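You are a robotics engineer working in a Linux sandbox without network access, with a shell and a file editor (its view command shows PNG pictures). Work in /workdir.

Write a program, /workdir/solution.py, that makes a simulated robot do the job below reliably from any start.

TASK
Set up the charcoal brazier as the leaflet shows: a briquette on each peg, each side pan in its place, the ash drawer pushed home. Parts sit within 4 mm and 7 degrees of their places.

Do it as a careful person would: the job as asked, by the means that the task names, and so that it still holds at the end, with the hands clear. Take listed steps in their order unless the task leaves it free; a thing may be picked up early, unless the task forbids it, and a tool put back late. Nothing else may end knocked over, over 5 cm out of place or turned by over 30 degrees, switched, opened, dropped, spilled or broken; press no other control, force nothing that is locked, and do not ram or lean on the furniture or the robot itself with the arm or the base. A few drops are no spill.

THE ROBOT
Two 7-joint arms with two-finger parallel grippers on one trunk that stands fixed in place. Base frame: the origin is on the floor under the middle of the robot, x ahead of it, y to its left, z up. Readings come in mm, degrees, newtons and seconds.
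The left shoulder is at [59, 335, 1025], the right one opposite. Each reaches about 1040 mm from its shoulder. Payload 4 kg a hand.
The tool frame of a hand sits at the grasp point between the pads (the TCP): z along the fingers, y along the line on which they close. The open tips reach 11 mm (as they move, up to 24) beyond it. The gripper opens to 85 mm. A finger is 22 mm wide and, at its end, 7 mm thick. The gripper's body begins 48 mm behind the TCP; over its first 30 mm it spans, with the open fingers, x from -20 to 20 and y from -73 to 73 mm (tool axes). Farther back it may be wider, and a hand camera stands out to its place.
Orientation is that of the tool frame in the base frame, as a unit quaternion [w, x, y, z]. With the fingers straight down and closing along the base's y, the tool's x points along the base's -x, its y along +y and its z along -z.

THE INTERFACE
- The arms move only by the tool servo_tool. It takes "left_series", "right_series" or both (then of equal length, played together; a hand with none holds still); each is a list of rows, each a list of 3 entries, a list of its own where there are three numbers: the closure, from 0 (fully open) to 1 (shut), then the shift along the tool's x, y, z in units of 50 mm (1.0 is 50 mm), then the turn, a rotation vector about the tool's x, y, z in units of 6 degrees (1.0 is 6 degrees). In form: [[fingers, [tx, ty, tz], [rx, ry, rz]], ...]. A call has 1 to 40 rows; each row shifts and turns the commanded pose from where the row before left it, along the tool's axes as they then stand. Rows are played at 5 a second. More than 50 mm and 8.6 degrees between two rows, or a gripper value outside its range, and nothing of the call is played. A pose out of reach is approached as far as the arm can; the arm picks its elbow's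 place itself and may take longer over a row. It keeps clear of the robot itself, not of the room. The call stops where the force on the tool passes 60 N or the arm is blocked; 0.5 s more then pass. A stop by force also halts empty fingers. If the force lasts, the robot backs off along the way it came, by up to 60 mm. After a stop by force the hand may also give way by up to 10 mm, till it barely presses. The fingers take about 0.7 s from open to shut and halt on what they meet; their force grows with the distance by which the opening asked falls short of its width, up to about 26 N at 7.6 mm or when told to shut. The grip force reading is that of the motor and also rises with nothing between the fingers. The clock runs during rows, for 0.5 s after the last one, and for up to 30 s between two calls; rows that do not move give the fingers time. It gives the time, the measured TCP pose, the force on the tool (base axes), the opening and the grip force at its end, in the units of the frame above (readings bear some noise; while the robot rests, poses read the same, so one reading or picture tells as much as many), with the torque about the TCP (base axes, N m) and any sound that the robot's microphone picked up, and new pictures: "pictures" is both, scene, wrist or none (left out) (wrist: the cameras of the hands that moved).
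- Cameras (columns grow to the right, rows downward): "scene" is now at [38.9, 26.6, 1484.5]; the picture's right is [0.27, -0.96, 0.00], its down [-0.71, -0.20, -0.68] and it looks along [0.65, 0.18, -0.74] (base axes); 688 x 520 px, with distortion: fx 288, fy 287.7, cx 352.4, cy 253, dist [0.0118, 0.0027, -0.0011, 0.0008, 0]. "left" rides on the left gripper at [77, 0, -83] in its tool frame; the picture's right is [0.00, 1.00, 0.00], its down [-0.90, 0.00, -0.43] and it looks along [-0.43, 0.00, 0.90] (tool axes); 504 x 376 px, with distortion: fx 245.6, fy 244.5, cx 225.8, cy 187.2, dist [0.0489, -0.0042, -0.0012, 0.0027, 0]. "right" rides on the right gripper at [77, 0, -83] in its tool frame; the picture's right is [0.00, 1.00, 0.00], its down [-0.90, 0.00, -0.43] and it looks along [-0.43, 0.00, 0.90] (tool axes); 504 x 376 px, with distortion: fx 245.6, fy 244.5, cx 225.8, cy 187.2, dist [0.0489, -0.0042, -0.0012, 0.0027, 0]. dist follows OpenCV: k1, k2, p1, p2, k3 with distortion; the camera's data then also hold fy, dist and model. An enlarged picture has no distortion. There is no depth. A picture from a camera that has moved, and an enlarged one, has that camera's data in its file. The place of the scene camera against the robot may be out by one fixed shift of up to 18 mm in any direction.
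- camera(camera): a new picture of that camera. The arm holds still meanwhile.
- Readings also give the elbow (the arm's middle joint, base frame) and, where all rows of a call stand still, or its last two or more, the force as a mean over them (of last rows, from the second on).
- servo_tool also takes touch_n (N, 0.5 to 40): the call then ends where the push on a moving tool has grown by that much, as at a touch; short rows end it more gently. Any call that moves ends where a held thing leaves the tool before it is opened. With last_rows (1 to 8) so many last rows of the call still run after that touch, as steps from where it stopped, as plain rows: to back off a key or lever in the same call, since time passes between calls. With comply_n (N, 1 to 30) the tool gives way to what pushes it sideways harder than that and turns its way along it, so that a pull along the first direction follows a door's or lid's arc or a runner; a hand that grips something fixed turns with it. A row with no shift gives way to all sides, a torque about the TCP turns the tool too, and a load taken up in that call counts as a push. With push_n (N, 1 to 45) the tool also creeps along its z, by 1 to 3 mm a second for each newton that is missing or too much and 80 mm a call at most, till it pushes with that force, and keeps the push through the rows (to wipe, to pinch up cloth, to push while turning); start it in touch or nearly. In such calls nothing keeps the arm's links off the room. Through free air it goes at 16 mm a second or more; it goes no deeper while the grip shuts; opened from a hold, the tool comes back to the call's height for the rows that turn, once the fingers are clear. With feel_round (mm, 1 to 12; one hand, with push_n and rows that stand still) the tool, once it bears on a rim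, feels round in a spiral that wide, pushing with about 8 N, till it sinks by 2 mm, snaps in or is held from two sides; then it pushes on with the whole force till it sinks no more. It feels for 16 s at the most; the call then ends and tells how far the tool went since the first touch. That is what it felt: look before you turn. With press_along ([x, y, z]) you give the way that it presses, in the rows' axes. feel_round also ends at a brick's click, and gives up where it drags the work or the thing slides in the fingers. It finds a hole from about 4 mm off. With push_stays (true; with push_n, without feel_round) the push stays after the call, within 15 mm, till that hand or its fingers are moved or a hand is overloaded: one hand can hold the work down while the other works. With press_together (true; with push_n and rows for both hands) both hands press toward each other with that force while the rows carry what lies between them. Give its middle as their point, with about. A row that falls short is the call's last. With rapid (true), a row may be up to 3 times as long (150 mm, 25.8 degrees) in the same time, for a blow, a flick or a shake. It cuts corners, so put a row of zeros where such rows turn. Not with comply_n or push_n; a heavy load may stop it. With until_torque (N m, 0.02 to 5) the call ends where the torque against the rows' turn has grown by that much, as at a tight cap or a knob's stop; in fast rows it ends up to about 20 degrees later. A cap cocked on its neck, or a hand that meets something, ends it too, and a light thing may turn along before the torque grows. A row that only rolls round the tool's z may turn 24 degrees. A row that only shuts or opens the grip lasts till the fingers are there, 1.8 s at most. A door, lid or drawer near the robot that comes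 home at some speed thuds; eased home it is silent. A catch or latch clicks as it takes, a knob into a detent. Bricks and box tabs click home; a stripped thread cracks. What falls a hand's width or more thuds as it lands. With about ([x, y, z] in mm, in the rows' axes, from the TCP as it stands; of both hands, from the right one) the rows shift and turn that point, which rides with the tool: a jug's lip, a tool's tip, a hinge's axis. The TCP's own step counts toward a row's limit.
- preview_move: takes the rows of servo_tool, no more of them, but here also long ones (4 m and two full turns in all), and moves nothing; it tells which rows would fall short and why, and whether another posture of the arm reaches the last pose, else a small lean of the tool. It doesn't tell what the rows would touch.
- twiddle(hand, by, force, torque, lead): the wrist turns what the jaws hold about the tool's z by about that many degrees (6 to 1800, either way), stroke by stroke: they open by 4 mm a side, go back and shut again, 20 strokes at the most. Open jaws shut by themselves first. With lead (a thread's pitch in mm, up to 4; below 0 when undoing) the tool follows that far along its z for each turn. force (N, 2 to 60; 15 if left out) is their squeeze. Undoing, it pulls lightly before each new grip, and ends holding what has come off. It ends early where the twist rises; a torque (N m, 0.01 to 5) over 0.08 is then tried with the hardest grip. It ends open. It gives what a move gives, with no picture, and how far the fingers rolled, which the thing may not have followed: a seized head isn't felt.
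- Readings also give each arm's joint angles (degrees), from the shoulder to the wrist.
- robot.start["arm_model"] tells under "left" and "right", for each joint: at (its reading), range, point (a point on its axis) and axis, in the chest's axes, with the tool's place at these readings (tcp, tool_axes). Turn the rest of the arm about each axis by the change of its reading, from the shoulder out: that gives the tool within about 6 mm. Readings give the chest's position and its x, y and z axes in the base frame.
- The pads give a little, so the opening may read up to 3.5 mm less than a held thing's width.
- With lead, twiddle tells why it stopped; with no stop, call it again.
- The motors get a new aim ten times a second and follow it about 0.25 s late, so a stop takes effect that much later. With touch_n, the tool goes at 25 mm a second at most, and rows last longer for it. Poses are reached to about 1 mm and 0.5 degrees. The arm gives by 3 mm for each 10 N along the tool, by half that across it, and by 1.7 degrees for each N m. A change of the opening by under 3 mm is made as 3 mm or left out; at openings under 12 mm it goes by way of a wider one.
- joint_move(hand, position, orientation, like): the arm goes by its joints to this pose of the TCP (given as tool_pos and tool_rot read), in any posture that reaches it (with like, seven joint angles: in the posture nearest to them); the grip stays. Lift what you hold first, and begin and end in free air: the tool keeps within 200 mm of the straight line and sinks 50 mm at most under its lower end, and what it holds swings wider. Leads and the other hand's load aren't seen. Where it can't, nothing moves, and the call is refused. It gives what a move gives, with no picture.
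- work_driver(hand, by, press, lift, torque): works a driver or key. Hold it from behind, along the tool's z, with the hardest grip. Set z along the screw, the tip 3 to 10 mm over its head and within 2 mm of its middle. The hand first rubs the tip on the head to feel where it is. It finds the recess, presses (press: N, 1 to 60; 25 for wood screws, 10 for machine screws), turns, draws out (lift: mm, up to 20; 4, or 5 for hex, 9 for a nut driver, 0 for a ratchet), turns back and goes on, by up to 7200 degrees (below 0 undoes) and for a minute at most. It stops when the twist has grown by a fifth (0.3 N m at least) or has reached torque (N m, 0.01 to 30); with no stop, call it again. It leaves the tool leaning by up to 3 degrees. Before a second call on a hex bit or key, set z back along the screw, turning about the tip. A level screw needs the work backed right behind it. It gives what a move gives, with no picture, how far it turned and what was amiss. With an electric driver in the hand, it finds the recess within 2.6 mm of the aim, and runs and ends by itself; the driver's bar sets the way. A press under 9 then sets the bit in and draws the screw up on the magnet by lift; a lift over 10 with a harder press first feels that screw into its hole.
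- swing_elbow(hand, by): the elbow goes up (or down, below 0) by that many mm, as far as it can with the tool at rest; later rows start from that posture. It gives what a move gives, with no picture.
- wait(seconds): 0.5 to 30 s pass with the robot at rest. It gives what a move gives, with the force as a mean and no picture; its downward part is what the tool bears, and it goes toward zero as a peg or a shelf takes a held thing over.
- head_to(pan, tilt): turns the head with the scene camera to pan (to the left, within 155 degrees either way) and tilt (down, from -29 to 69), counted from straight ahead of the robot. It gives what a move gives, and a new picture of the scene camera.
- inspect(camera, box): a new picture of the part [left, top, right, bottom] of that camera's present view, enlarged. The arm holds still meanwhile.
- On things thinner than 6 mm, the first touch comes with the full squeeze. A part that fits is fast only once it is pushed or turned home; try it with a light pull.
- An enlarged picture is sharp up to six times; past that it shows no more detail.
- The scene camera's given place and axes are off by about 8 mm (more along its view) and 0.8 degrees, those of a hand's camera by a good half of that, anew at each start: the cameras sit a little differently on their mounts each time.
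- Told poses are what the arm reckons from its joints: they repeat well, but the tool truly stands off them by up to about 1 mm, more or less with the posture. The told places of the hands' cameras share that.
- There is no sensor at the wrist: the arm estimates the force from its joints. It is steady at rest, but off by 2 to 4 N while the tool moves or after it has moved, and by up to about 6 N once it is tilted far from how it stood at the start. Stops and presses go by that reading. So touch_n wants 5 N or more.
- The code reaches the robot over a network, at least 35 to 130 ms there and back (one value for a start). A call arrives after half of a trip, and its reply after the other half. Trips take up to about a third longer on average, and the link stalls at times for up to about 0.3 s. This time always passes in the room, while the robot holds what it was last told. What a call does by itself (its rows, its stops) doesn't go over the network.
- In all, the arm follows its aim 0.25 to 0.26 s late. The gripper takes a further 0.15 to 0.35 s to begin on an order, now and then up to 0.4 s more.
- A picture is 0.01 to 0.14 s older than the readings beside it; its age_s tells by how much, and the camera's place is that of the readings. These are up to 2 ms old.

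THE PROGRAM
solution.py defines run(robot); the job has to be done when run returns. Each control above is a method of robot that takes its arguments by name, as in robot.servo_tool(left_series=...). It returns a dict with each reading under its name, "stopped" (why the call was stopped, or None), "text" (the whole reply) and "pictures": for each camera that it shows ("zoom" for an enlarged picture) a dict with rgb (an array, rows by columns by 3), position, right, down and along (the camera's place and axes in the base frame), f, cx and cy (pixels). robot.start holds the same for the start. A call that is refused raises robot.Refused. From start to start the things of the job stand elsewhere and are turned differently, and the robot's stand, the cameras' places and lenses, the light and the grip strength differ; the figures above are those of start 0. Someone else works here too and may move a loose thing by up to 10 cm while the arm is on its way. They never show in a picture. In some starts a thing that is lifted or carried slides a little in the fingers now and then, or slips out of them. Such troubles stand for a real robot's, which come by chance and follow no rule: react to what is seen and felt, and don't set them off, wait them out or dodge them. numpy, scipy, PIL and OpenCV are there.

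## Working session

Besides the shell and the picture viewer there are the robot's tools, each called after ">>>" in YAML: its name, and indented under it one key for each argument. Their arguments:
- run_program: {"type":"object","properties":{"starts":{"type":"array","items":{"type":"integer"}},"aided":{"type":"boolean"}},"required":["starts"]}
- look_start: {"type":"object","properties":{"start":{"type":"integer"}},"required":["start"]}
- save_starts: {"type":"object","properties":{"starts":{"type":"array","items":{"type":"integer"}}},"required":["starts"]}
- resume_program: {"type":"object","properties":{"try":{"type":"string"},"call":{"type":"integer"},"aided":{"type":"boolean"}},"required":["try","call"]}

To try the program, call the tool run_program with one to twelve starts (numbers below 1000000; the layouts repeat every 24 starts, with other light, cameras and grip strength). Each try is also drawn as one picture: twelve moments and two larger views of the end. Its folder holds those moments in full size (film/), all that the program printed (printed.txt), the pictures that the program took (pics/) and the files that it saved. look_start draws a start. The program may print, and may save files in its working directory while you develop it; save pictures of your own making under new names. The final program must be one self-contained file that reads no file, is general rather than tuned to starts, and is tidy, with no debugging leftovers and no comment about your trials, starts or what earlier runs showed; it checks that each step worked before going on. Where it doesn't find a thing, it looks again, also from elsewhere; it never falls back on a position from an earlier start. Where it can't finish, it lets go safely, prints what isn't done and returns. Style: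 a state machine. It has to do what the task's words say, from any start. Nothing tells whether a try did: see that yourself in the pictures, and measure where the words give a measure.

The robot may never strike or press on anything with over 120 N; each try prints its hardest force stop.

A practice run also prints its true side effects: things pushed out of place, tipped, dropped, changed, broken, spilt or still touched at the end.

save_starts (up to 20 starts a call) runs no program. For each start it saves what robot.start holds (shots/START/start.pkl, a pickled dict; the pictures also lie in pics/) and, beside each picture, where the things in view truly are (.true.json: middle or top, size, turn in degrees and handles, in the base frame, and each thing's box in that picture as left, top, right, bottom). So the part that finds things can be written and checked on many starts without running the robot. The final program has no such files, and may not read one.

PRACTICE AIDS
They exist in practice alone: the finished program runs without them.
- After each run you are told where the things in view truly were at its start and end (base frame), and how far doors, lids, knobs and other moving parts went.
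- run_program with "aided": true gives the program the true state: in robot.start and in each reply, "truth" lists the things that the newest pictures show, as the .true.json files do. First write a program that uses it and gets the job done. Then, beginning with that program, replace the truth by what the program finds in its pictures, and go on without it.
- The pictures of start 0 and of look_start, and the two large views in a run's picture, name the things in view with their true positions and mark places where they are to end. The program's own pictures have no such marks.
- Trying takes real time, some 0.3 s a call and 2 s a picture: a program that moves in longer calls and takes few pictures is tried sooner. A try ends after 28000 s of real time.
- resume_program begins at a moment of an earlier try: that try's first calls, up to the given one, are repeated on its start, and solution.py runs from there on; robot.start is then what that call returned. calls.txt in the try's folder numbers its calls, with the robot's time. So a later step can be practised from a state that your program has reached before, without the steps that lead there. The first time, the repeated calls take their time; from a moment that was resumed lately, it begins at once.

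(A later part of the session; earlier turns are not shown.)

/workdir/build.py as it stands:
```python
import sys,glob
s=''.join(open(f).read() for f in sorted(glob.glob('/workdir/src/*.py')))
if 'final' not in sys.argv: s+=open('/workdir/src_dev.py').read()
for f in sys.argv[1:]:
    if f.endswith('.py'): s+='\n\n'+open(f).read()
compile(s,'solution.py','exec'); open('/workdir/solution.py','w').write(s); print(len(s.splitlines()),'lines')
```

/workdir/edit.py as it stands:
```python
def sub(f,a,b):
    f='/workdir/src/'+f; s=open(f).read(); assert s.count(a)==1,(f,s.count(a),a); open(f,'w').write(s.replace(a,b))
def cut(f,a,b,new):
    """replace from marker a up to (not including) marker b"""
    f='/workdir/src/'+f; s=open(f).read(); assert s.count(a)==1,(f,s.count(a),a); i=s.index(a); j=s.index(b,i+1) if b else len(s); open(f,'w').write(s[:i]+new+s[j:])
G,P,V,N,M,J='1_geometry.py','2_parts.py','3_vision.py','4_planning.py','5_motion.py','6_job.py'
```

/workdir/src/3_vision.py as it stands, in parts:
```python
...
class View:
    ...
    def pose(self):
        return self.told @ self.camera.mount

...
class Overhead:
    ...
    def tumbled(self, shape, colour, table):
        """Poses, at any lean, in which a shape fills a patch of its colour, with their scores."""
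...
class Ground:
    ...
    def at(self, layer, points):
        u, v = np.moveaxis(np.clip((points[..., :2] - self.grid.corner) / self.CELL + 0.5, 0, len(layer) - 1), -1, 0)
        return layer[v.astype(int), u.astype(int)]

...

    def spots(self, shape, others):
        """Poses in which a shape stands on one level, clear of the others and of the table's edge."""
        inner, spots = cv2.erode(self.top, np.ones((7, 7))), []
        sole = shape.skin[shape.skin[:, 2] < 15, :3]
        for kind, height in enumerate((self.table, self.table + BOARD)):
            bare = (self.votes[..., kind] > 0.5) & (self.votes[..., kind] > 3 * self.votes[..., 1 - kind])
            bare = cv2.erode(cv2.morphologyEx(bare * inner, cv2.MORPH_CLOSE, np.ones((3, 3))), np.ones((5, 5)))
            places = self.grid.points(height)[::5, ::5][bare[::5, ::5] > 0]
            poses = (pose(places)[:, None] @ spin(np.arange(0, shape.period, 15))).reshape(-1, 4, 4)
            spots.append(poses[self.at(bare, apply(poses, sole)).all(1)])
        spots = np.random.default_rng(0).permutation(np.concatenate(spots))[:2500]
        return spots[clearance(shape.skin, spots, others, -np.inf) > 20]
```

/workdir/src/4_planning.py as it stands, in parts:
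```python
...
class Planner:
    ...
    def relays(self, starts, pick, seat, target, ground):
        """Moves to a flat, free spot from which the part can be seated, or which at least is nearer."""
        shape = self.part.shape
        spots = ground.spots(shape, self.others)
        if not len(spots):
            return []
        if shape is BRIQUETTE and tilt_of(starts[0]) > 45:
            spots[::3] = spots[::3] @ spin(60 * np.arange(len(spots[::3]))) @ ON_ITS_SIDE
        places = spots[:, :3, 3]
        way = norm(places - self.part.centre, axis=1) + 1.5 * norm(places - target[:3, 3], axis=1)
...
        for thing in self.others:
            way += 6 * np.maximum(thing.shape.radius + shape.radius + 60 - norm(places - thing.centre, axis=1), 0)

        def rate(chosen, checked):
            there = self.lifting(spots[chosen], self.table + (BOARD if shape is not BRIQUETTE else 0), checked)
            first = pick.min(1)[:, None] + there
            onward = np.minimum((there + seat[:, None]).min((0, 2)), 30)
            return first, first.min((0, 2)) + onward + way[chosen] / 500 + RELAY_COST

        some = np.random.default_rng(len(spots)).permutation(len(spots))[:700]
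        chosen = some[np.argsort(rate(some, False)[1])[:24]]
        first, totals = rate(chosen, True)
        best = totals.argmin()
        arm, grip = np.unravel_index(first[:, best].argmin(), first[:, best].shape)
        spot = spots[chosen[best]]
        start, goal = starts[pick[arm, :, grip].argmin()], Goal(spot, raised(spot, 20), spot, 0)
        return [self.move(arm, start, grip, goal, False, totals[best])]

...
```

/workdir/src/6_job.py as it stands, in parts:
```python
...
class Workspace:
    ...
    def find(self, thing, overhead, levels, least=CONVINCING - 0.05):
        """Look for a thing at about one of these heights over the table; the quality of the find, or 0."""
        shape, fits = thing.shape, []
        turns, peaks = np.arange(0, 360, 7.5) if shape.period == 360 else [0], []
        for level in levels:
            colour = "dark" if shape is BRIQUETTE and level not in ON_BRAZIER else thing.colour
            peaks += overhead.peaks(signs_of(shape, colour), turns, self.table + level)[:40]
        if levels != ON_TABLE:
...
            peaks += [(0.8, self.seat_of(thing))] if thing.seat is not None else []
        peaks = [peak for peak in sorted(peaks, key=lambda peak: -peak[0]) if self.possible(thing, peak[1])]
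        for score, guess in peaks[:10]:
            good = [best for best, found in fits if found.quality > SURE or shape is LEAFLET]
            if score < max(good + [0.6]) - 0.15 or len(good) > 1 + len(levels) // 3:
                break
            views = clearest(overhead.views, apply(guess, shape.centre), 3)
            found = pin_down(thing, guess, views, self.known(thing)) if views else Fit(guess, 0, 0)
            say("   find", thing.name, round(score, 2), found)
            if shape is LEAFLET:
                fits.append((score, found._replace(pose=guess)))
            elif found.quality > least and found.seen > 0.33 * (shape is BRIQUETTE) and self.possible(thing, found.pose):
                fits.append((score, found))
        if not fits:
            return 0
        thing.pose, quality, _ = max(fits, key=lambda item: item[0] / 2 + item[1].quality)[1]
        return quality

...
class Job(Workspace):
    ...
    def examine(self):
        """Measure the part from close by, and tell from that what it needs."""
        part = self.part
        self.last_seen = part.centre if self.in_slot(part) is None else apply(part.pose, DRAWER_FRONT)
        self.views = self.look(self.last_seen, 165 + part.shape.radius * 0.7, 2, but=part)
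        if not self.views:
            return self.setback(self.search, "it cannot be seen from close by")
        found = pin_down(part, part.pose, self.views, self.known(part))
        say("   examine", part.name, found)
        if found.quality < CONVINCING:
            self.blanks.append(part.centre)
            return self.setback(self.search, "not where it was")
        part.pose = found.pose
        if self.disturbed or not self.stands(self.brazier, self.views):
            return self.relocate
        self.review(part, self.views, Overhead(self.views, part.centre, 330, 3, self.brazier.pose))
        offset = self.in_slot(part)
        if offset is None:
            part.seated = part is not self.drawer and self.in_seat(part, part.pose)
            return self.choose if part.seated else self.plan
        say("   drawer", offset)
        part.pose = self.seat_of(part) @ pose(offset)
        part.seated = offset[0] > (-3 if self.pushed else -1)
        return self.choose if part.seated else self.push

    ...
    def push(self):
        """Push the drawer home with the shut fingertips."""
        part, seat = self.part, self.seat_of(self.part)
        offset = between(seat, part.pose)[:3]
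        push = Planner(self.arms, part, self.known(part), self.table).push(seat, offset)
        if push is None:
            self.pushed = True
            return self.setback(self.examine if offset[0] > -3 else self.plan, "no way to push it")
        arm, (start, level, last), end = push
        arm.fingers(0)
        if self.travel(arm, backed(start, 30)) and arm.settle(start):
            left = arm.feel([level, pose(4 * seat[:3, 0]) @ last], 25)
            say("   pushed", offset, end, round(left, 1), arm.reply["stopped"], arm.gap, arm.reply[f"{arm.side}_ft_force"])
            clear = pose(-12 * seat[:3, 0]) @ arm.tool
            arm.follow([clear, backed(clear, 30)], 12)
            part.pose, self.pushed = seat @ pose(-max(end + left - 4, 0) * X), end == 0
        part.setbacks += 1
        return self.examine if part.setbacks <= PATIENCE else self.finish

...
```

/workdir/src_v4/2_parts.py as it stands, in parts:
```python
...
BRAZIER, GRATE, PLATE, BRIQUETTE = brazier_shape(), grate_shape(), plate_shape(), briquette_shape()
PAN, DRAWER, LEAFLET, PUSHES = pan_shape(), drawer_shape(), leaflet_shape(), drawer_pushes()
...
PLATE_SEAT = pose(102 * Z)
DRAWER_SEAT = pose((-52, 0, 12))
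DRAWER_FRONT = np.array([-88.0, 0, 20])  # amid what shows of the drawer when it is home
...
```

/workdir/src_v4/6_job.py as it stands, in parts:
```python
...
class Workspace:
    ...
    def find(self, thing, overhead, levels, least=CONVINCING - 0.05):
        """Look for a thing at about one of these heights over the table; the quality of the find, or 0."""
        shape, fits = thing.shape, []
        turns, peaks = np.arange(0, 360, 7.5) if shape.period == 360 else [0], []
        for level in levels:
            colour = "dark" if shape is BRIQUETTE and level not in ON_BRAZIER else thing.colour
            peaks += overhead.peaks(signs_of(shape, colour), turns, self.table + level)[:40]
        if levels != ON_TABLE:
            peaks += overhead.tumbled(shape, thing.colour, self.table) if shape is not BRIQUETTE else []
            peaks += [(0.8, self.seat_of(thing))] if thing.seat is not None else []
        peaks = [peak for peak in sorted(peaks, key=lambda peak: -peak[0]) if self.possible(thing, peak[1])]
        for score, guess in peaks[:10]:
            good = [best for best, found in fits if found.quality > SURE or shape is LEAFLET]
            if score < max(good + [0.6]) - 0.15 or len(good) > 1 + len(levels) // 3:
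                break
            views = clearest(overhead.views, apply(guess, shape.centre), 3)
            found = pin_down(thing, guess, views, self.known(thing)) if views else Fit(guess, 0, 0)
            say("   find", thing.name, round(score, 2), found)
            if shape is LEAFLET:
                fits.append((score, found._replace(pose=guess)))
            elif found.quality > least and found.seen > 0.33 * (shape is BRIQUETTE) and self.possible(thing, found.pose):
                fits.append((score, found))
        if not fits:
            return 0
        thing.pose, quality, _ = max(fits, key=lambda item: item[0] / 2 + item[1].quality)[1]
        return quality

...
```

```bash
cd /workdir && cp -r src src_v4 && cat > e.py <<'EOF'
from edit import *
sub(J,"""            peaks += overhead.tumbled(shape, thing.colour, self.table) if shape is not BRIQUETTE else []
""","""            peaks += overhead.tumbled(shape, thing.colour, self.table) if shape in (GRATE, PAN, PLATE) else []
""")
sub(V,'''    def spots(self, shape, others):
        """Poses in which a shape stands on one level, clear of the others and of the table's edge."""
        inner, spots = cv2.erode(self.top, np.ones((7, 7))), []
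''','''    def inland(self, points):
        """How far the points are from the table's edge."""
        return self.at(cv2.distanceTransform(self.top, cv2.DIST_L2, 3), points) * self.CELL

    def spots(self, shape, others):
        """Poses in which a shape stands on one level, clear of the others and of the table's edge."""
        inner, spots = cv2.erode(self.top, np.ones((7, 7))), []
''')
sub(N,'''        way = norm(places - self.part.centre, axis=1) + 1.5 * norm(places - target[:3, 3], axis=1)
''','''        way = norm(places - self.part.centre, axis=1) + 1.5 * norm(places - target[:3, 3], axis=1)
        way += 6 * np.maximum(shape.radius + 60 - ground.inland(places), 0)
''')
EOF
python3 e.py && python3 build.py && cat t29.py && cat check.py && ls runs | tail -30 && df -h . | tail -1 && free -m
```

```text
1891 lines
"""replay the first look of each search after a drop"""
from t13 import *
import dev
from multiprocessing import Pool
def one(arg):
    run,a=arg.split(':'); a=int(a); out=[arg]
    job,L,S,cams=restore(run,a,'search'); part=job.part; part.pose=None
    V=logviews([L[0]]+L[S['call']+1:S['call']+16],cams)[:3]
    key=part.name[:5] if part.shape is not PLATE else 'domed'
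    TT=[t for n,kw,r in L[S['call']:S['call']+60] if isinstance(r,dict) for t in r.get('truth') or [] if key in t['name']]
    def say(*w):
        f=w[3]; c=apply(f.pose,part.shape.centre); t=min(TT,key=lambda t:norm(c-t['centre'])) if TT else None
        out.append(f'   {w[2]} q{f.quality:.2f} s{f.seen:.2f} {c.round()} tilt{tilt_of(f.pose):.0f}'+(f" | err {norm(c-t['centre']):.0f} tilt {t['tilt']}" if t else ''))
    dev.say=say; t0=time.time(); target=np.r_[job.last_seen[:2],job.table+20]
    q=job.find(part,Overhead(V,target,260,3,job.brazier.pose),ON_TABLE+ON_PART+ON_BRAZIER*int(norm(target-apply(job.brazier.pose,90*Z))<300))
    return out+[f'  -> {part.name} {q:.2f} {time.time()-t0:.0f}s']
for o in Pool(2,maxtasksperchild=1).map(one,sys.argv[1:],1): print('\n'.join(o))
"""end state of aided runs against the truth"""
import pickle,glob,sys,numpy as np
def check(run):
    L=pickle.load(open(run+'/log.pkl','rb')); last={}; br={}
    for n,kw,r in L:
        if isinstance(r,dict):
            for t in r.get('truth') or []: last[t['name']]=t
    B=last['charcoal brazier']; a=np.radians(B['yaw']); R=np.array([[np.cos(a),np.sin(a)],[-np.sin(a),np.cos(a)]])
    loc=lambda t:R@(np.array(t['centre'][:2])-B['centre'][:2]); wrap=lambda x,p:(x+p/2)%p-p/2
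    for n,kw,r in L:
        if isinstance(r,dict):
            for t in r.get('truth') or []:
                if 'briq' in t['name'] and np.linalg.norm(loc(t))<60 and t['centre'][2]<824:
                    p=loc(t); k=round(np.degrees(np.arctan2(p[1],p[0]))/60)%6; br[k]=t
    out={}
    def add(name,t,xy,z,yaw,per): out[name]=(np.linalg.norm(np.r_[loc(t)-xy,t['centre'][2]-z]),max(abs(wrap(t['yaw']-B['yaw']-yaw,per)),min(t['tilt'],180-t['tilt'])))
    u=lambda d:np.array([np.cos(np.radians(d)),np.sin(np.radians(d))])
    add('grate',last['fire grate'],0,818,0,60); add('plate',last['domed grill plate'],0,866,0,15); add('drawer',last['ash drawer'],np.array([-52,0]),770,0,360)
    for f,d in(('kimchi',0),('corn',-90),('chilli',180),('garlic',90)): add(f,last[f+' side pan'],93.4*u(d),843,d+90,360)
    for k,t in br.items(): add(f'b{k}',t,41*u(60*k),822,30,60)
    print(run[5:],'OK ' if len(out)==13 and all(d<4 and a<7 for d,a in out.values()) else 'BAD',' '.join(f'{k[:3]} {d:.1f}/{a:.0f}' for k,(d,a) in out.items()))
for pat in sys.argv[1:]:
    for run in sorted(glob.glob('runs/'+pat)): check(run)
009_start0
009_start13
010_start1
010_start2
010_start3
010_start5
011_start24
011_start29
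012_start31
012_start33
012_start38
012_start40
012_start43
012_start44
013_start48
013_start50
013_start52
013_start53
013_start54
013_start56
013_start58
013_start60
014_start76
014_start80
014_start87
014_start90
015_start100
015_start104
015_start111
015_start114
/dev/vda        252G  3.9G   78G   5% /
               total        used        free      shared  buff/cache   available
Mem:            3984         314        3736          13         116        3670
Swap:              0           0           0
```

```bash
cd /workdir && cat > e.py <<'EOF'
from edit import *
sub(P,"DRAWER_SEAT = pose((-52, 0, 12))","DRAWER_SEAT = pose((-53, 0, 12))")
sub(J,"part.seated = offset[0] > (-3 if self.pushed else -1)","part.seated = self.pushed and offset[0] > -2.5")
sub(J,"pose(4 * seat[:3, 0]) @ last], 25)","pose(5 * seat[:3, 0]) @ last], 25)")
sub(J,"max(end + left - 4, 0)","max(end + left - 5, 0)")
sub(J,"self.examine if offset[0] > -3 else self.plan","self.examine if offset[0] > -2.5 else self.plan")
EOF
python3 e.py && python3 build.py && sed -i 's/np.array(\[-52,0\])/np.array([-53.5,0])/' check.py && grep -h "drawer\|pushed" runs/013_start48/trace.txt runs/013_start53/trace.txt runs/013_start58/trace.txt | cut -c1-170 | tail -40
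```

```text
1891 lines
[53]    find ash drawer 0.71 q0.35 seen0.45 at[ 771.6 -107.5  734.5] yaw-133.6 tilt6.5
[53]    find ash drawer 0.69 q0.26 seen0.44 at[ 400.  -668.7  732.7] yaw-44.8 tilt0.0
[53]    find ash drawer 0.69 q0.26 seen0.26 at[ 848.3 -272.5  743.9] yaw-43.7 tilt0.0
[53]    find ash drawer 0.68 q0.21 seen0.40 at[ 379.  -542.6  746.2] yaw-141.9 tilt0.0
[53]    find ash drawer 0.68 q0.32 seen0.47 at[ 414.2 -523.1  750. ] yaw58.3 tilt8.2
[53]    find ash drawer 0.68 q0.24 seen0.45 at[ 479.9 -662.2  736.6] yaw54.8 tilt0.0
[53]    find ash drawer 0.67 q0.19 seen0.33 at[ 905.3 -132.5  765.2] yaw-67.2 tilt29.3
[53]    find ash drawer 0.66 q0.21 seen0.44 at[ 397.4 -555.7  749.2] yaw-115.4 tilt0.0
[53]    find ash drawer 0.64 q0.32 seen0.38 at[809.2 -66.  751.6] yaw-133.1 tilt9.6
[53]    find ash drawer 0.63 q0.20 seen0.30 at[ 571.3 -651.7  743.8] yaw44.9 tilt0.0
[53]    find ash drawer 0.62 q0.15 seen0.38 at[ 914.5 -197.4  745.8] yaw97.0 tilt0.0
[53]    find ash drawer 0.61 q0.26 seen0.37 at[ 493.3 -514.9  745.5] yaw-131.5 tilt0.0
[53]    find ash drawer 0.61 q0.20 seen0.31 at[ 423.2 -605.1  736.7] yaw-132.8 tilt0.0
[53]    find ash drawer 0.6 q0.17 seen0.39 at[797.9 -93.9 740. ] yaw-146.1 tilt13.3
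[53]    find ash drawer 0.6 q0.20 seen0.31 at[ 578.2 -615.9  768. ] yaw-136.8 tilt35.4
[53]    find ash drawer 0.59 q0.26 seen0.39 at[854.7 -23.1 746.5] yaw-133.0 tilt19.7
[53]    find ash drawer 0.59 q0.26 seen0.34 at[ 456.6 -554.8  728.9] yaw-126.9 tilt0.0
[93]    neighbour ash drawer q0.58 seen0.14 at[938.9 -10.  751.2] yaw45.2 tilt2.2
[415]    neighbour ash drawer q0.65 seen0.31 at[938.4 -10.5 750.8] yaw44.7 tilt4.7
[448]    examine ash drawer q0.59 seen0.29 at[938.7  -9.9 746.7] yaw44.7 tilt4.5
[477]    examine ash drawer q0.60 seen0.40 at[ 465.3 -572.1  746.5] yaw45.0 tilt0.0
[494] !! ash drawer: it caught on the way in
[497] !! ash drawer: it caught on the way in
[500] !! ash drawer: it caught on the way in
[503] !! ash drawer: it caught on the way in
[507] !! ash drawer: it caught on the way in
[518]    examine ash drawer q0.60 seen0.40 at[ 798.8 -231.8  748. ] yaw-133.0 tilt0.0
[518]    drawer [-140.     0.3   -3.8]
[529]    pushed [-140.     0.3   -3.8] 0.0 5.9 None 0.0 [3.9, 4.9, -0.2]
[537]    examine ash drawer q0.59 seen0.09 at[ 704.5 -333.3  750.3] yaw-132.8 tilt1.3
[537]    drawer [-1.1  0.6  0.2]
[53]    find ash drawer 1.07 q0.63 seen0.30 at[847.9  16.9 748.9] yaw-145.1 tilt0.0
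[456]    neighbour ash drawer q0.66 seen0.26 at[847.8  19.5 749.7] yaw-145.7 tilt0.1
[486]    examine ash drawer q0.71 seen0.29 at[848.9  18.2 748. ] yaw-145.5 tilt0.0
[511]    examine ash drawer q0.59 seen0.41 at[ 784.7 -101.5  748.9] yaw-120.4 tilt0.0
[533]    examine ash drawer q0.61 seen0.36 at[ 759.1 -289.   750. ] yaw-137.5 tilt0.0
[533]    drawer [-114.7   -0.9   -3.2]
[543]    pushed [-114.7   -0.9   -3.2] 0.0 6.0 None 0.0 [6.9, 3.4, 1.9]
[551]    examine ash drawer q0.59 seen0.09 at[ 676.2 -365.8  753.5] yaw-137.7 tilt0.0
[551]    drawer [-1.7  0.5  0.3]
```

>>> run_program:
  starts: [121,123,124,128,131,133]
  aided: true

```text
start 121: the program ran to its end; ended at 995 s after 490 calls; force stops 0; side effects: none; picture: runs/016_start121/film.png
truly, at the start (base frame, mm): charcoal brazier middle [429.0, 662.0, 794.0], turned -46.0 degrees; ash drawer middle [37.0, 856.0, 765.0], turned 131.0 degrees; fire grate middle [256.0, 851.0, 770.0], turned -45.0 degrees; charcoal briquette middle [594.0, 283.0, 766.0], turned -45.0 degrees; charcoal briquette middle [684.0, 251.0, 762.0], turned 40.0 degrees; charcoal briquette middle [672.0, 361.0, 766.0], turned -23.0 degrees; charcoal briquette middle [729.0, 300.0, 763.0], turned -143.0 degrees; charcoal briquette middle [802.0, 444.0, 766.0], turned -98.0 degrees; charcoal briquette middle [899.0, 546.0, 758.0], turned 113.0 degrees; corn side pan middle [622.0, 495.0, 766.0], turned -45.0 degrees; kimchi side pan middle [512.0, 385.0, 766.0], turned -45.0 degrees; garlic side pan middle [718.0, 593.0, 766.0], turned 129.0 degrees; chilli side pan middle [567.0, 440.0, 766.0], turned -45.0 degrees; pan board middle [638.0, 434.0, 744.0], turned -45.0 degrees
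truly, at the end (base frame, mm): charcoal brazier middle [429.0, 662.0, 794.0], turned -46.0 degrees; ash drawer middle [391.0, 701.0, 770.0], turned -46.0 degrees; corn side pan middle [361.0, 597.0, 843.0], turned -45.0 degrees; kimchi side pan middle [495.0, 595.0, 843.0], turned 44.0 degrees; garlic side pan middle [495.0, 727.0, 843.0], turned 135.0 degrees; chilli side pan middle [363.0, 730.0, 843.0], turned -136.0 degrees; domed grill plate middle [430.0, 663.0, 866.0], turned -91.0 degrees; grate board middle [188.0, 902.0, 744.0], turned -45.0 degrees
[490] The brazier is set up.
calls 491 cpu 132

start 123: the program ran to its end; ended at 1523 s after 715 calls; force stops 0; side effects: none; picture: runs/016_start123/film.png
truly, at the start (base frame, mm): charcoal brazier middle [650.0, 163.0, 794.0], turned 90.0 degrees; ash drawer middle [593.0, 500.0, 765.0], turned -90.0 degrees; fire grate middle [720.0, 382.0, 770.0], turned -90.0 degrees; charcoal briquette middle [603.0, -220.0, 766.0], turned 141.0 degrees; charcoal briquette middle [641.0, -303.0, 763.0], turned -45.0 degrees; charcoal briquette middle [713.0, -233.0, 766.0], turned -95.0 degrees; charcoal briquette middle [532.0, -287.0, 763.0], turned 103.0 degrees; charcoal briquette middle [769.0, -314.0, 758.0], turned 171.0 degrees; charcoal briquette middle [977.0, -277.0, 758.0], turned -2.0 degrees; corn side pan middle [740.0, -90.0, 766.0], turned -90.0 degrees; kimchi side pan middle [584.0, -90.0, 766.0], turned -90.0 degrees; garlic side pan middle [818.0, -90.0, 766.0], turned -90.0 degrees; chilli side pan middle [662.0, -90.0, 766.0], turned -90.0 degrees; domed grill plate middle [773.0, 624.0, 771.0], turned 45.0 degrees
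truly, at the end (base frame, mm): charcoal brazier middle [650.0, 163.0, 794.0], turned 90.0 degrees; ash drawer middle [650.0, 110.0, 770.0], turned 90.0 degrees; corn side pan middle [744.0, 164.0, 843.0], turned 91.0 degrees; kimchi side pan middle [650.0, 257.0, 843.0], turned -179.0 degrees; garlic side pan middle [556.0, 162.0, 843.0], turned -90.0 degrees; chilli side pan middle [652.0, 70.0, 843.0], turned 0.0 degrees; domed grill plate middle [650.0, 163.0, 866.0], turned -45.0 degrees
[238] briquette 3: the brazier has been measured anew
[275] joint_move None
[318] servo_tool stopped in row 7 (left hand): the held thing left the tool; the commanded pose is now the measured one
[319] briquette 5: it slipped out of the fingers
[402] briquette 6: the brazier has been measured anew
[423] briquette 6: it caught on the way in
[679] ash drawer: it caught on the way in
[682] ash drawer: it caught on the way in
[715] The brazier is set up.
calls 716 cpu 166

start 124: the program ran to its end; ended at 1365 s after 642 calls; force stops 0; side effects: none; picture: runs/016_start124/film.png
truly, at the start (base frame, mm): charcoal brazier middle [691.0, 157.0, 794.0], turned -93.0 degrees; ash drawer middle [560.0, 586.0, 765.0], turned 89.0 degrees; fire grate middle [719.0, 408.0, 770.0], turned -86.0 degrees; charcoal briquette middle [570.0, -220.0, 766.0], turned -90.0 degrees; charcoal briquette middle [588.0, -280.0, 766.0], turned -27.0 degrees; charcoal briquette middle [680.0, -220.0, 766.0], turned -68.0 degrees; charcoal briquette middle [711.0, -302.0, 763.0], turned -75.0 degrees; charcoal briquette middle [924.0, -43.0, 758.0], turned -73.0 degrees; charcoal briquette middle [890.0, -299.0, 758.0], turned -127.0 degrees; corn side pan middle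 [740.0, -90.0, 766.0], turned -90.0 degrees; kimchi side pan middle [584.0, -90.0, 766.0], turned -90.0 degrees; garlic side pan middle [923.0, -143.0, 763.0], turned 177.0 degrees; chilli side pan middle [662.0, -90.0, 766.0], turned -90.0 degrees; domed grill plate middle [866.0, 612.0, 772.0], turned -105.0 degrees; pan board middle [708.0, -145.0, 744.0], turned -90.0 degrees
truly, at the end (base frame, mm): charcoal brazier middle [691.0, 157.0, 794.0], turned -93.0 degrees; ash drawer middle [693.0, 211.0, 770.0], turned -93.0 degrees; corn side pan middle [598.0, 163.0, 843.0], turned -92.0 degrees; kimchi side pan middle [687.0, 65.0, 843.0], turned -2.0 degrees; garlic side pan middle [785.0, 155.0, 843.0], turned 88.0 degrees; chilli side pan middle [694.0, 250.0, 843.0], turned 178.0 degrees; domed grill plate middle [692.0, 157.0, 866.0], turned -167.0 degrees
[301] briquette 4: not where it was
[326] briquette 4: it caught on the way in
[472] REFUSED joint_move it found no way there; nothing moved
[472] chilli pan: the arm does not get to the goal
[642] The brazier is set up.
calls 643 cpu 139

start 128: the program ran to its end; ended at 1677 s after 805 calls; force stops 0; side effects: none; picture: runs/016_start128/film.png
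truly, at the start (base frame, mm): charcoal brazier middle [677.0, 164.0, 794.0], turned -86.0 degrees; ash drawer middle [593.0, 500.0, 765.0], turned -90.0 degrees; fire grate middle [720.0, 382.0, 770.0], turned -90.0 degrees; charcoal briquette middle [570.0, -220.0, 766.0], turned -90.0 degrees; charcoal briquette middle [542.0, -303.0, 763.0], turned 158.0 degrees; charcoal briquette middle [617.0, -267.0, 766.0], turned 0.0 degrees; charcoal briquette middle [738.0, -250.0, 766.0], turned -154.0 degrees; charcoal briquette middle [915.0, -15.0, 758.0], turned -134.0 degrees; charcoal briquette middle [935.0, -313.0, 758.0], turned -152.0 degrees; corn side pan middle [740.0, -90.0, 766.0], turned -90.0 degrees; kimchi side pan middle [584.0, -90.0, 766.0], turned -90.0 degrees; garlic side pan middle [929.0, -199.0, 763.0], turned -17.0 degrees; chilli side pan middle [662.0, -90.0, 766.0], turned -90.0 degrees; domed grill plate middle [810.0, 627.0, 771.0], turned 123.0 degrees
truly, at the end (base frame, mm): charcoal brazier middle [677.0, 164.0, 794.0], turned -86.0 degrees; ash drawer middle [593.0, 500.0, 765.0], turned -90.0 degrees; fire grate middle [679.0, 163.0, 818.0], turned -146.0 degrees; charcoal briquette middle [713.0, 186.0, 822.0], turned -116.0 degrees; charcoal briquette middle [643.0, 140.0, 822.0], turned 123.0 degrees; charcoal briquette middle [676.0, 203.0, 822.0], turned 3.0 degrees; charcoal briquette middle [680.0, 122.0, 822.0], turned -116.0 degrees; charcoal briquette middle [716.0, 144.0, 822.0], turned -176.0 degrees; charcoal briquette middle [643.0, 182.0, 822.0], turned -176.0 degrees; corn side pan middle [583.0, 158.0, 843.0], turned -86.0 degrees; kimchi side pan middle [685.0, 70.0, 843.0], turned 5.0 degrees; garlic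 side pan middle [930.0, -91.0, 763.0], turned -2.0 degrees; chilli side pan middle [673.0, 258.0, 843.0], turned -177.0 degrees; domed grill plate middle [810.0, 627.0, 771.0], turned 123.0 degrees
[332] briquette 4: the grip missed
[339] briquette 4: not where it was
[402] joint_move None
[518] REFUSED joint_move it found no way there; nothing moved
[518] garlic pan: the arm does not get to the goal
[550] REFUSED joint_move it found no way there; nothing moved
[550] garlic pan: the arm does not get to the goal
[576] REFUSED joint_move it found no way there; nothing moved
[576] garlic pan: the arm does not get to the goal
[605] REFUSED joint_move it found no way there; nothing moved
[605] garlic pan: the arm does not get to the goal
[635] REFUSED joint_move it found no way there; nothing moved
[635] garlic pan: the arm does not get to the goal
[666] REFUSED joint_move it found no way there; nothing moved
[666] garlic pan: the arm does not get to the goal
[695] REFUSED joint_move it found no way there; nothing moved
[695] garlic pan: the arm does not get to the goal
[726] servo_tool stopped in row 7 (right hand): the held thing left the tool; the commanded pose is now the measured one
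[727] garlic pan: it slipped out of the fingers
[754] garlic pan: the brazier has been measured anew
[778] garlic pan: the brazier has been measured anew
[799] servo_tool stopped in row 11 (right hand): the held thing left the tool; the commanded pose is now the measured one
[800] servo_tool stopped in row 1 (right hand): the held thing left the tool; the commanded pose is now the measured one
[800] garlic pan: it slipped out of the fingers
[804] joint_move None
[805] Not done: garlic pan, grill plate, ash drawer
calls 806 cpu 155

start 131: the program ran to its end; ended at 1338 s after 624 calls; force stops 0; side effects: none; picture: runs/016_start131/film.png
truly, at the start (base frame, mm): charcoal brazier middle [715.0, 160.0, 794.0], turned -95.0 degrees; ash drawer middle [564.0, 489.0, 765.0], turned -101.0 degrees; fire grate middle [721.0, 411.0, 770.0], turned -88.0 degrees; charcoal briquette middle [559.0, -253.0, 766.0], turned -160.0 degrees; charcoal briquette middle [637.0, -280.0, 766.0], turned -76.0 degrees; charcoal briquette middle [660.0, -228.0, 766.0], turned -92.0 degrees; charcoal briquette middle [716.0, -278.0, 766.0], turned 93.0 degrees; charcoal briquette middle [791.0, -243.0, 766.0], turned 135.0 degrees; charcoal briquette middle [805.0, -308.0, 763.0], turned 18.0 degrees; corn side pan middle [743.0, -100.0, 766.0], turned -87.0 degrees; kimchi side pan middle [587.0, -108.0, 766.0], turned -87.0 degrees; garlic side pan middle [821.0, -96.0, 766.0], turned -87.0 degrees; chilli side pan middle [665.0, -104.0, 766.0], turned -87.0 degrees; domed grill plate middle [786.0, 602.0, 772.0], turned -176.0 degrees; pan board middle [714.0, -156.0, 744.0], turned -87.0 degrees
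truly, at the end (base frame, mm): charcoal brazier middle [715.0, 160.0, 794.0], turned -95.0 degrees; ash drawer middle [564.0, 489.0, 765.0], turned -101.0 degrees; fire grate middle [715.0, 160.0, 818.0], turned -155.0 degrees; charcoal briquette middle [719.0, 201.0, 822.0], turned -125.0 degrees; charcoal briquette middle [677.0, 142.0, 822.0], turned -125.0 degrees; charcoal briquette middle [749.0, 136.0, 822.0], turned -65.0 degrees; charcoal briquette middle [711.0, 118.0, 822.0], turned 116.0 degrees; charcoal briquette middle [752.0, 178.0, 822.0], turned 174.0 degrees; charcoal briquette middle [682.0, 183.0, 822.0], turned -65.0 degrees; corn side pan middle [621.0, 168.0, 843.0], turned -94.0 degrees; kimchi side pan middle [708.0, 65.0, 843.0], turned -4.0 degrees; garlic side pan middle [830.0, -92.0, 766.0], turned -95.0 degrees; chilli side pan middle [723.0, 253.0, 843.0], turned 175.0 degrees; domed grill plate middle [786.0, 602.0, 772.0], turned -176.0 degrees
[281] servo_tool stopped in row 7 (right hand): the held thing left the tool; the commanded pose is now the measured one
[282] briquette 3: it slipped out of the fingers
[417] servo_tool stopped in row 4 (right hand): the held thing left the tool; the commanded pose is now the measured one
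[418] corn pan: it slipped out of the fingers
[505] servo_tool stopped in row 4 (right hand): the held thing left the tool; the commanded pose is now the measured one
[506] garlic pan: it slipped out of the fingers
[561] garlic pan: no way to take it
[567] garlic pan: no way to take it
[573] garlic pan: no way to take it
[579] garlic pan: no way to take it
[585] garlic pan: no way to take it
[591] garlic pan: no way to take it
[597] garlic pan: no way to take it
[603] garlic pan: no way to take it
[609] garlic pan: no way to take it
[615] garlic pan: no way to take it
[621] garlic pan: no way to take it
[624] Not done: garlic pan, grill plate, ash drawer
calls 625 cpu 200

start 133: the program ran to its end; ended at 1098 s after 543 calls; force stops 0; side effects: none; picture: runs/016_start133/film.png
truly, at the start (base frame, mm): charcoal brazier middle [414.0, 704.0, 794.0], turned -45.0 degrees; ash drawer middle [22.0, 891.0, 765.0], turned -51.0 degrees; fire grate middle [195.0, 879.0, 770.0], turned -51.0 degrees; charcoal briquette middle [552.0, 314.0, 766.0], turned -48.0 degrees; charcoal briquette middle [600.0, 252.0, 764.0], turned 161.0 degrees; charcoal briquette middle [616.0, 386.0, 766.0], turned -62.0 degrees; charcoal briquette middle [705.0, 391.0, 766.0], turned -15.0 degrees; charcoal briquette middle [716.0, 461.0, 766.0], turned -4.0 degrees; charcoal briquette middle [833.0, 590.0, 758.0], turned -80.0 degrees; corn side pan middle [592.0, 525.0, 766.0], turned -48.0 degrees; kimchi side pan middle [476.0, 421.0, 766.0], turned -48.0 degrees; garlic side pan middle [650.0, 577.0, 766.0], turned -48.0 degrees; chilli side pan middle [534.0, 473.0, 766.0], turned -48.0 degrees; domed grill plate middle [104.0, 1045.0, 772.0],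 turned -143.0 degrees; pan board middle [605.0, 462.0, 744.0], turned -48.0 degrees
truly, at the end (base frame, mm): charcoal brazier middle [414.0, 704.0, 794.0], turned -45.0 degrees; ash drawer middle [377.0, 742.0, 770.0], turned -45.0 degrees; corn side pan middle [347.0, 637.0, 843.0], turned -45.0 degrees; kimchi side pan middle [481.0, 637.0, 843.0], turned 46.0 degrees; garlic side pan middle [480.0, 770.0, 843.0], turned 135.0 degrees; chilli side pan middle [349.0, 772.0, 843.0], turned -136.0 degrees; domed grill plate middle [414.0, 703.0, 866.0], turned 164.0 degrees; grate board middle [133.0, 936.0, 744.0], turned -51.0 degrees
[372] garlic pan: not where it was
[402] garlic pan: not where it was
[432] garlic pan: not where it was
[515] ash drawer: it caught on the way in
[543] The brazier is set up.
calls 544 cpu 154
```

```bash
cd /workdir && cat tr.sh; ./tr.sh 016_start128 480 810 "neighbour\|base\|find" | cut -c1-170 | head -90
```

```text
#!/bin/bash
# tr.sh RUN a b [exclude-regex]
f=$(ls -d runs/$1 | tail -1)/trace.txt
awk -v a=$2 -v b=$3 '{n=substr($1,2)+0} n>=a&&n<=b' $f | grep -Ev "${4:-neighbour|base|miss }" | sed 's/  */ /g; s/seen/s/; s/briquette/br/' | cut -c1-150
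[480] gap 42.9 38.3
[484] in hand q0.70 s0.50 at[672.6 256.7 858.8] yaw93.9 tilt1.2 [ 0. -0.8 1.1 -0.8 0.6 -0.1]
[484] base q0.68 s0.13 at[676.7 163.3 741.3] yaw-86.3 tilt0.0 [ 0.1 -0.7 0.3 0. 0. -0.2]
[486] lowered 1.0 False 42.9
[495] examine chilli pan q0.78 s0.82 at[671.5 257.6 822.4] yaw93.6 tilt0.0
[495] base q0.78 s0.23 at[676.5 162.7 741. ] yaw-86.0 tilt0.0 [ 0.7 -0.9 -0.1 0. -0. 0. ]
[495] neighbour br 1 q0.75 s0.45 at[715.5 142.8 804.4] yaw4.8 tilt0.6
[495] miss br 1 [ 1.1 -2. -0.7] 1.0 0.6
[495] neighbour br 2 q0.73 s0.67 at[678.9 120.8 805.4] yaw64.3 tilt0.6
[495] miss br 2 [ 0.2 -1.6 0.3] 0.5 0.6
[495] neighbour br 3 q0.78 s1.00 at[674.8 202.3 804.7] yaw3.8 tilt0.8
[495] miss br 3 [-1.4 0.6 -0.4] 0.0 0.8
[495] neighbour br 4 q0.78 s1.00 at[642. 181.5 804.9] yaw4.2 tilt0.4
[495] neighbour br 5 q0.76 s0.58 at[642.4 138.1 804.8] yaw3.2 tilt0.8
[495] miss br 5 [ 2. 0. -0.3] -0.6 0.8
[495] neighbour br 6 q0.77 s0.79 at[711.9 184.5 804.7] yaw4.1 tilt0.3
[495] miss br 6 [-0.9 -0.8 -0.4] 0.3 0.3
[495] neighbour kimchi pan q0.75 s0.25 at[683.6 67.8 826.6] yaw-86.3 tilt2.1
[495] neighbour corn pan q0.75 s0.51 at[583.7 157.2 824.2] yaw-176.7 tilt1.9
[495] miss corn pan [ 1. 0. -0.9] -0.6 1.9
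[495] miss chilli pan [ 0.9 -0.7 -2.6] -0.3 0.0
[505] examine garlic pan q0.64 s0.98 at[ 928.8 -198.7 743.4] yaw-107.3 tilt4.0
[505] base q0.39 s0.14 at[677.1 164. 741.2] yaw-86.3 tilt0.0 [-0.5 -0.2 0.2 0. 0. -0.2]
[505] miss garlic pan [ 133.6 -378.4 -81.6] -111.2 4.0
[505] move right tilt53 w42 at[ 2. -43. 23.] c5.7 off13 1
[510] near q0.63 s0.93 at[ 930.6 -199.5 743.5] yaw-107.1 tilt3.9 [0.2 2. 0.1 0.1 0.2 0.2]
[513] gap 43.5 39.0
[518] !! REFUSED joint_move it found no way there; nothing moved
[518] !! garlic pan: the arm does not get to the goal
[521] in hand q0.50 s0.80 at[ 932.4 -198.2 768.9] yaw-104.8 tilt3.6 [-1.8 1.4 0.1 1.6 -1.2 2.1]
[523] lowered 0 True 43.5
[534] examine garlic pan q0.64 s0.97 at[ 929.3 -196. 743.6] yaw-105.0 tilt3.6
[534] base q0.00 s0.00 at[677.4 163.5 741. ] yaw-86.1 tilt0.0 [-0. 0. -0. -0. 0. 0.]
[534] miss garlic pan [ 134.2 -375.6 -81.4] -108.9 3.6
[534] move right tilt42 w42 at[11. 0. 19.] c8.6 via[ 677. -137. 750.] 1
[541] near q0.64 s0.75 at[ 928.8 -195.7 743.4] yaw-105.3 tilt3.8 [-0.2 -0.6 -0.2 -0.3 0.1 -0.3]
[545] gap 43.2 38.0
[550] !! REFUSED joint_move it found no way there; nothing moved
[550] !! garlic pan: the arm does not get to the goal
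[553] in hand q0.49 s0.53 at[ 923.6 -195. 770. ] yaw-103.5 tilt4.1 [ 1. -5.8 1.2 -0.3 -0.6 1.9]
[555] lowered 5.4 True 43.2
[564] examine garlic pan q0.66 s0.98 at[ 932.6 -195.6 743. ] yaw-101.8 tilt3.8
[564] base q0.39 s0.13 at[677. 163.3 741.1] yaw-86.1 tilt0.0 [ 0.1 -0.4 0.1 -0. -0. 0. ]
[564] miss garlic pan [ 137.5 -375.5 -82.1] -105.7 3.8
[564] move right tilt43 w42 at[ 2. -43. 23.] c4.9 off13 1
[569] near q0.67 s0.94 at[ 933.8 -196.2 743. ] yaw-101.7 tilt3.9 [ 0.4 1.3 0.1 -0.3 0.3 0.1]
[571] gap 43.2 38.0
[576] !! REFUSED joint_move it found no way there; nothing moved
[576] !! garlic pan: the arm does not get to the goal
[579] in hand q0.42 s0.79 at[ 933.7 -195.8 767.7] yaw-100.8 tilt3.8 [-0.9 -0.4 -0.1 0.3 -0.3 0.8]
[580] lowered 0.0 True 43.2
[591] examine garlic pan q0.63 s0.97 at[ 934.3 -192.7 743.5] yaw-97.0 tilt4.3
[591] base q0.00 s0.00 at[677.4 163.5 741. ] yaw-86.1 tilt0.0 [-0. 0. -0. -0. 0. 0.]
[591] miss garlic pan [ 139.4 -372.4 -81.6] -100.9 4.3
[591] move right tilt44 w42 at[ -5. -56. 23.] c5.1 off13 1
[598] near q0.62 s0.93 at[ 934.3 -193.2 743.2] yaw-97.4 tilt4.5 [ 0.5 0.1 -0.3 -0.7 0.7 -0.4]
[600] gap 43.2 38.3
[605] !! REFUSED joint_move it found no way there; nothing moved
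[605] !! garlic pan: the arm does not get to the goal
[608] in hand q0.65 s0.80 at[ 933.4 -191.5 767.6] yaw-97.0 tilt4.6 [-1.1 -0.2 -0.2 -0.2 0.2 0.2]
[610] lowered 0.1 True 42.9
[621] examine garlic pan q0.67 s0.97 at[ 934.8 -192.4 743.7] yaw-96.2 tilt4.7
[621] base q0.00 s0.00 at[677.4 163.5 741. ] yaw-86.1 tilt0.0 [-0. 0. -0. -0. 0. 0.]
[621] miss garlic pan [ 140. -372. -81.4] -100.1 4.7
[621] move right tilt54 w42 at[ -5. -56. 23.] c5.8 off13 1
[628] near q0.56 s0.94 at[ 935.2 -192.2 743.8] yaw-96.2 tilt4.4 [-0.3 0.5 0.2 -0.2 0.6 0. ]
[630] gap 43.2 38.6
[635] !! REFUSED joint_move it found no way there; nothing moved
[635] !! garlic pan: the arm does not get to the goal
[638] in hand q0.60 s0.80 at[ 934.9 -191.3 766. ] yaw-95.4 tilt4.3 [-1.7 1. -0.8 -0.1 0.7 1.2]
[641] lowered 0 True 42.9
[652] examine garlic pan q0.66 s0.97 at[ 933.2 -193. 744. ] yaw-95.9 tilt5.1
[652] base q0.00 s0.00 at[677.4 163.5 741. ] yaw-86.1 tilt0.0 [-0. 0. -0. -0. 0. 0.]
[652] miss garlic pan [ 138.4 -372.4 -81.1] -99.8 5.1
[652] move right tilt33 w42 at[11. 0. 19.] c8.7 via[ 652. -137. 750.] 1
[659] near q0.69 s0.72 at[ 931.6 -192.7 743.9] yaw-96.5 tilt5.2 [-0.2 -1.6 -0.2 0.2 -0.4 -0.6]
[661] gap 43.2 38.4
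[666] !! REFUSED joint_move it found no way there; nothing moved
[666] !! garlic pan: the arm does not get to the goal
[669] in hand q0.49 s0.48 at[ 929.9 -191.8 771.2] yaw-95.4 tilt4.9 [-0.5 -0.7 3.1 1.5 -0.3 1.2]
[672] lowered 3.6 True 43.2
[681] examine garlic pan q0.69 s0.98 at[ 936.5 -191.7 743. ] yaw-91.6 tilt4.8
[681] base q0.44 s0.12 at[676.9 161.5 740.9] yaw-86.1 tilt0.0 [ 1.9 -0.6 -0.1 -0. -0. -0. ]
[681] miss garlic pan [ 141.9 -371.7 -82.1] -95.6 4.8
[681] move right tilt33 w42 at[ 2. -43. 23.] c4.6 off11 1
[686] near q0.70 s0.93 at[ 937.5 -191.7 744.4] yaw-91.2 tilt4.8 [-0. 0.9 1.5 -0. 0.1 0.4]
[690] gap 43.2 38.5
[695] !! REFUSED joint_move it found no way there; nothing moved
[695] !! garlic pan: the arm does not get to the goal
[698] in hand q0.65 s0.79 at[ 934.7 -188.7 769.9] yaw-90.8 tilt4.8 [-2.5 -3.5 0.4 -0.2 -0.5 0.6]
```

```bash
cd /workdir && ./tr.sh 016_start131 470 580 "base\|find" | cut -c1-170 | head -60; cat t13.py; cat t12.py
```

```text
[470] near q0.61 s0.87 at[ 669.7 -104.8 746.6] yaw-177.5 tilt6.3 [-0.2 0.5 -1.5 0.8 0. -0.9]
[472] gap 44.0 24.6
[476] in hand q0.68 s0.62 at[722.4 253. 860.5] yaw85.2 tilt0.7 [-0.7 0.4 1.9 0.5 0.2 -0.4]
[476] base q0.61 s0.14 at[715.7 159.9 741.2] yaw-94.5 tilt0.0 [ 0.6 0.3 0.1 -0. -0. 0.1]
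[478] lowered 0.9 False 43.1
[487] examine chilli pan q0.79 s0.81 at[723.3 253.6 826.8] yaw84.5 tilt0.0
[487] base q0.74 s0.24 at[715.1 159.5 741. ] yaw-94.6 tilt0.0 [ 1. -0.2 -0.1 -0. -0. 0. ]
[487] neighbour br 1 q0.75 s1.00 at[681.9 183.1 804.2] yaw-65.3 tilt0.3
[487] miss br 1 [-0.4 1.4 -0.4] -0.5 0.3
[487] neighbour br 2 q0.74 s0.46 at[711.6 118.2 805.2] yaw55.6 tilt0.9
[487] miss br 2 [ 1.6 -0.8 0.6] 0.4 0.9
[487] neighbour br 3 q0.80 s0.80 at[677.2 141.4 804.5] yaw-5.2 tilt1.2
[487] miss br 3 [ 2.2 0.1 -0.1] -0.4 1.2
[487] neighbour br 4 q0.74 s0.80 at[752.7 178.2 803.9] yaw55.2 tilt0.9
[487] miss br 4 [-0.1 -0.2 -0.7] -0.0 0.9
[487] neighbour br 5 q0.73 s0.95 at[718.9 201.2 804.1] yaw56.6 tilt0.6
[487] miss br 5 [-0.9 -0.1 -0.5] 1.3 0.6
[487] neighbour br 6 q0.76 s0.39 at[749.5 135.4 803.8] yaw56.1 tilt1.1
[487] neighbour kimchi pan q0.66 s0.36 at[707.9 66.4 825.1] yaw-94.3 tilt3.2
[487] neighbour corn pan q0.70 s0.60 at[621.6 168.7 824.1] yaw175.7 tilt0.7
[487] miss corn pan [ 0.6 -0.6 -0.9] 0.3 0.7
[487] miss chilli pan [ 0. -0.5 1.7] -0.9 0.0
[493] examine garlic pan q0.60 s0.98 at[822.8 -95.2 748.1] yaw-176.1 tilt0.0
[493] base q0.64 s0.09 at[714.8 161.1 740.9] yaw-94.6 tilt0.0 [-0.6 -0.6 -0.2 -0. 0. -0.1]
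[493] neighbour kimchi pan q0.56 s0.06 at[707.8 69.2 826.5] yaw-93.7 tilt0.7
[493] miss garlic pan [ 34. -246.3 -76.9] -171.5 0.0
[493] move right tilt28 w42 at[ 2. -43. 19.] c9.5 via[ 691. -139. 748.] 1
[502] near q0.62 s0.51 at[821.4 -97. 749.1] yaw-177.3 tilt0.6 [ 1.5 1.7 1. 0.5 -0.3 -1.3]
[504] gap 42.8 24.2
[505] !! servo_tool stopped in row 4 (right hand): the held thing left the tool; the commanded pose is now the measured one
[506] !! garlic pan: it slipped out of the fingers
[516] find garlic pan 0.86 q0.26 s0.38 at[971. 112. 864.] yaw12.5 tilt61.6
[516] find garlic pan 0.82 q0.55 s0.98 at[830. -89.7 747.7] yaw173.9 tilt3.3
[516] find garlic pan 0.8 q0.42 s0.57 at[812.9 147.6 815.1] yaw-6.7 tilt0.0
[516] find garlic pan 0.79 q0.54 s0.97 at[836.1 -91.4 750.5] yaw174.9 tilt7.7
[516] find garlic pan 0.54 q0.40 s0.96 at[835.2 -98.9 763. ] yaw178.2 tilt12.3
[516] find garlic pan 0.51 q0.04 s0.70 at[ 629.4 -180.1 782.7] yaw14.8 tilt0.0
[516] find garlic pan 0.51 q0.26 s0.46 at[983.3 91.1 791.7] yaw-5.5 tilt24.2
[516] find garlic pan 0.49 q0.28 s0.56 at[992.1 114.2 788.3] yaw-137.5 tilt25.3
[516] find garlic pan 0.48 q0.09 s0.65 at[ 607.4 -170.3 754.5] yaw9.2 tilt35.6
[516] find garlic pan 0.47 q0.15 s0.63 at[ 785.5 -273.2 785.7] yaw91.2 tilt14.9
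[525] find garlic pan 0.8 q0.54 s0.55 at[814.6 150.5 816.9] yaw-4.2 tilt11.2
[525] find garlic pan 0.78 q0.44 s0.57 at[795.2 344.2 828.5] yaw99.7 tilt62.5
[525] find garlic pan 0.56 q0.21 s0.58 at[939.3 164.2 788.8] yaw-161.8 tilt10.4
[525] find garlic pan 0.56 q0.23 s0.60 at[946.8 133.4 807.5] yaw175.0 tilt31.7
[525] find garlic pan 0.55 q0.43 s0.87 at[820.5 -57.6 767. ] yaw168.4 tilt10.5
[525] find garlic pan 0.54 q0.21 s0.76 at[628. 381.2 771.3] yaw-51.9 tilt29.0
[525] find garlic pan 0.53 q0.54 s0.77 at[816. -80.2 765.9] yaw177.8 tilt9.9
[525] find garlic pan 0.52 q0.20 s0.44 at[625.3 352.8 731.6] yaw99.0 tilt0.0
[525] find garlic pan 0.51 q0.17 s0.68 at[764.5 408.4 792.2] yaw-102.6 tilt39.2
[525] find garlic pan 0.51 q0.02 s0.47 at[829.6 346.7 782.6] yaw-172.6 tilt0.0
[534] find garlic pan 0.81 q0.26 s0.71 at[956.4 247.8 823.3] yaw-49.5 tilt71.7
[534] find garlic pan 0.8 q0.46 s0.50 at[807.5 150. 819. ] yaw-6.1 tilt7.7
[534] find garlic pan 0.74 q0.56 s0.83 at[830.6 -89.1 747.7] yaw174.1 tilt2.3
[534] find garlic pan 0.68 q0.28 s0.68 at[957.9 249.7 826.8] yaw-34.7 tilt39.0
[534] find garlic pan 0.61 q0.30 s0.82 at[819.3 -94. 767.3] yaw170.3 tilt10.5
[534] find garlic pan 0.53 q0.43 s0.51 at[979.7 134.3 762.5] yaw-161.4 tilt31.8
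[534] find garlic pan 0.52 q0.28 s0.59 at[945.4 195.4 744.5] yaw7.6 tilt20.4
[534] find garlic pan 0.51 q0.38 s0.75 at[693.2 40.9 842.4] yaw-99.7 tilt7.7
[534] find garlic pan 0.5 q0.41 s0.41 at[981. 106.7 819.1] yaw-117.8 tilt16.7
from dev import *
class Fake:
    def __init__(s,start): s.start=start
def restore(run,call=None,state=None):
    run=sorted(glob.glob(f'/workdir/runs/{run}'))[-1]; L=loadlog(run); snaps,g=pickle.load(open(run+'/snaps.pkl','rb'))
    S=[s for s in snaps if (call is None or s['call']>=call) and (state is None or s['state']==state)][0]
    job=Job(Fake(L[0][2])); job.table=S['table']; job.surveyed=True
    for t in [job.brazier,job.leaflet,*job.parts]:
        t.pose,t.seat,t.seated,t.setbacks=S['things'][t.name]
        if t.name==S['part']: job.part=t
    for a in job.arms:
        a.camera.mount,a.camera.doubt,a.camera.wood=S['cams'][a.side]
        a.note([r for n,kw,r in L[:S['call']+1] if isinstance(r,dict) and 'left_tool_pos' in r][-1])
    job.ground=Ground(np.r_[g[0],g[1]]); job.ground.grid=Overhead([],job.ground.centre,800,5); job.ground.votes=g[2]; job.ground.find_edge()
    job.held=S['held']; job.last_seen=S['last_seen']
    cams={a.side:a.camera for a in job.arms}; cams['scene']=Camera('scene')
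    return job,L,S,cams
if __name__=='__main__':
    job,L,S,cams=restore('011_start29',520,'plan')
    part=job.part; pl=Planner(job.arms,part,job.known(part),job.table); goals=seat_goals(part.shape,job.seat_of(part))
    stops=np.array([[g.release,(g.release+g.entry)/2,g.entry] for g in goals])
    a=pl.costs(stops,None,0,0); print('reach only',np.isfinite(a).sum(-1), len(pl.grips.tools))
    print('entry',goals[0].entry[:3,3])
    for k in np.flatnonzero(np.isfinite(a[1,-1])):
        G=pl.grips.tools[k]; tools=stops[-1]@G; path=np.concatenate([tools,backed(tools[:1],[14,30])]); B=hand_balls(round(pl.grips.widths[k]+7))
        print(k,apply(G,fingertip(pl.grips.widths[k])*Z).round(),G[:3,2].round(2),'cam',G[:3,0].round(1),'strain',a[1,-1,k].round(1),'room',clearance(B,path,pl.others,job.table+8).round(), 'nofloor',clearance(B,path,pl.others,0).min().round())
from dev import *
run,a,b,side=sys.argv[1],int(sys.argv[2]),int(sys.argv[3]),sys.argv[4]
L=loadlog(run)
for i in range(a,b):
    n,kw,r=L[i]
    if not isinstance(r,dict): print(i,n,r[:100]); continue
    if n=='preview_move': print(i,n,len(kw.get(side+'_series',[])),r['text'][:260].replace('\n',' ')); continue
    if side+'_tool_pos' not in r: continue
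    if n=='camera': continue
    T=toolof(r,side)
    print(i,n,len(kw.get(side+'_series',[])),np.round(r[side+'_tool_pos']),'z',T[:3,2].round(2),'q',np.round(r[side+'_joint angles']),'elb',np.round(r[side+'_elbow']),'F',np.round(r[side+'_ft_force']),(r.get('stopped') or '')[:40])
```

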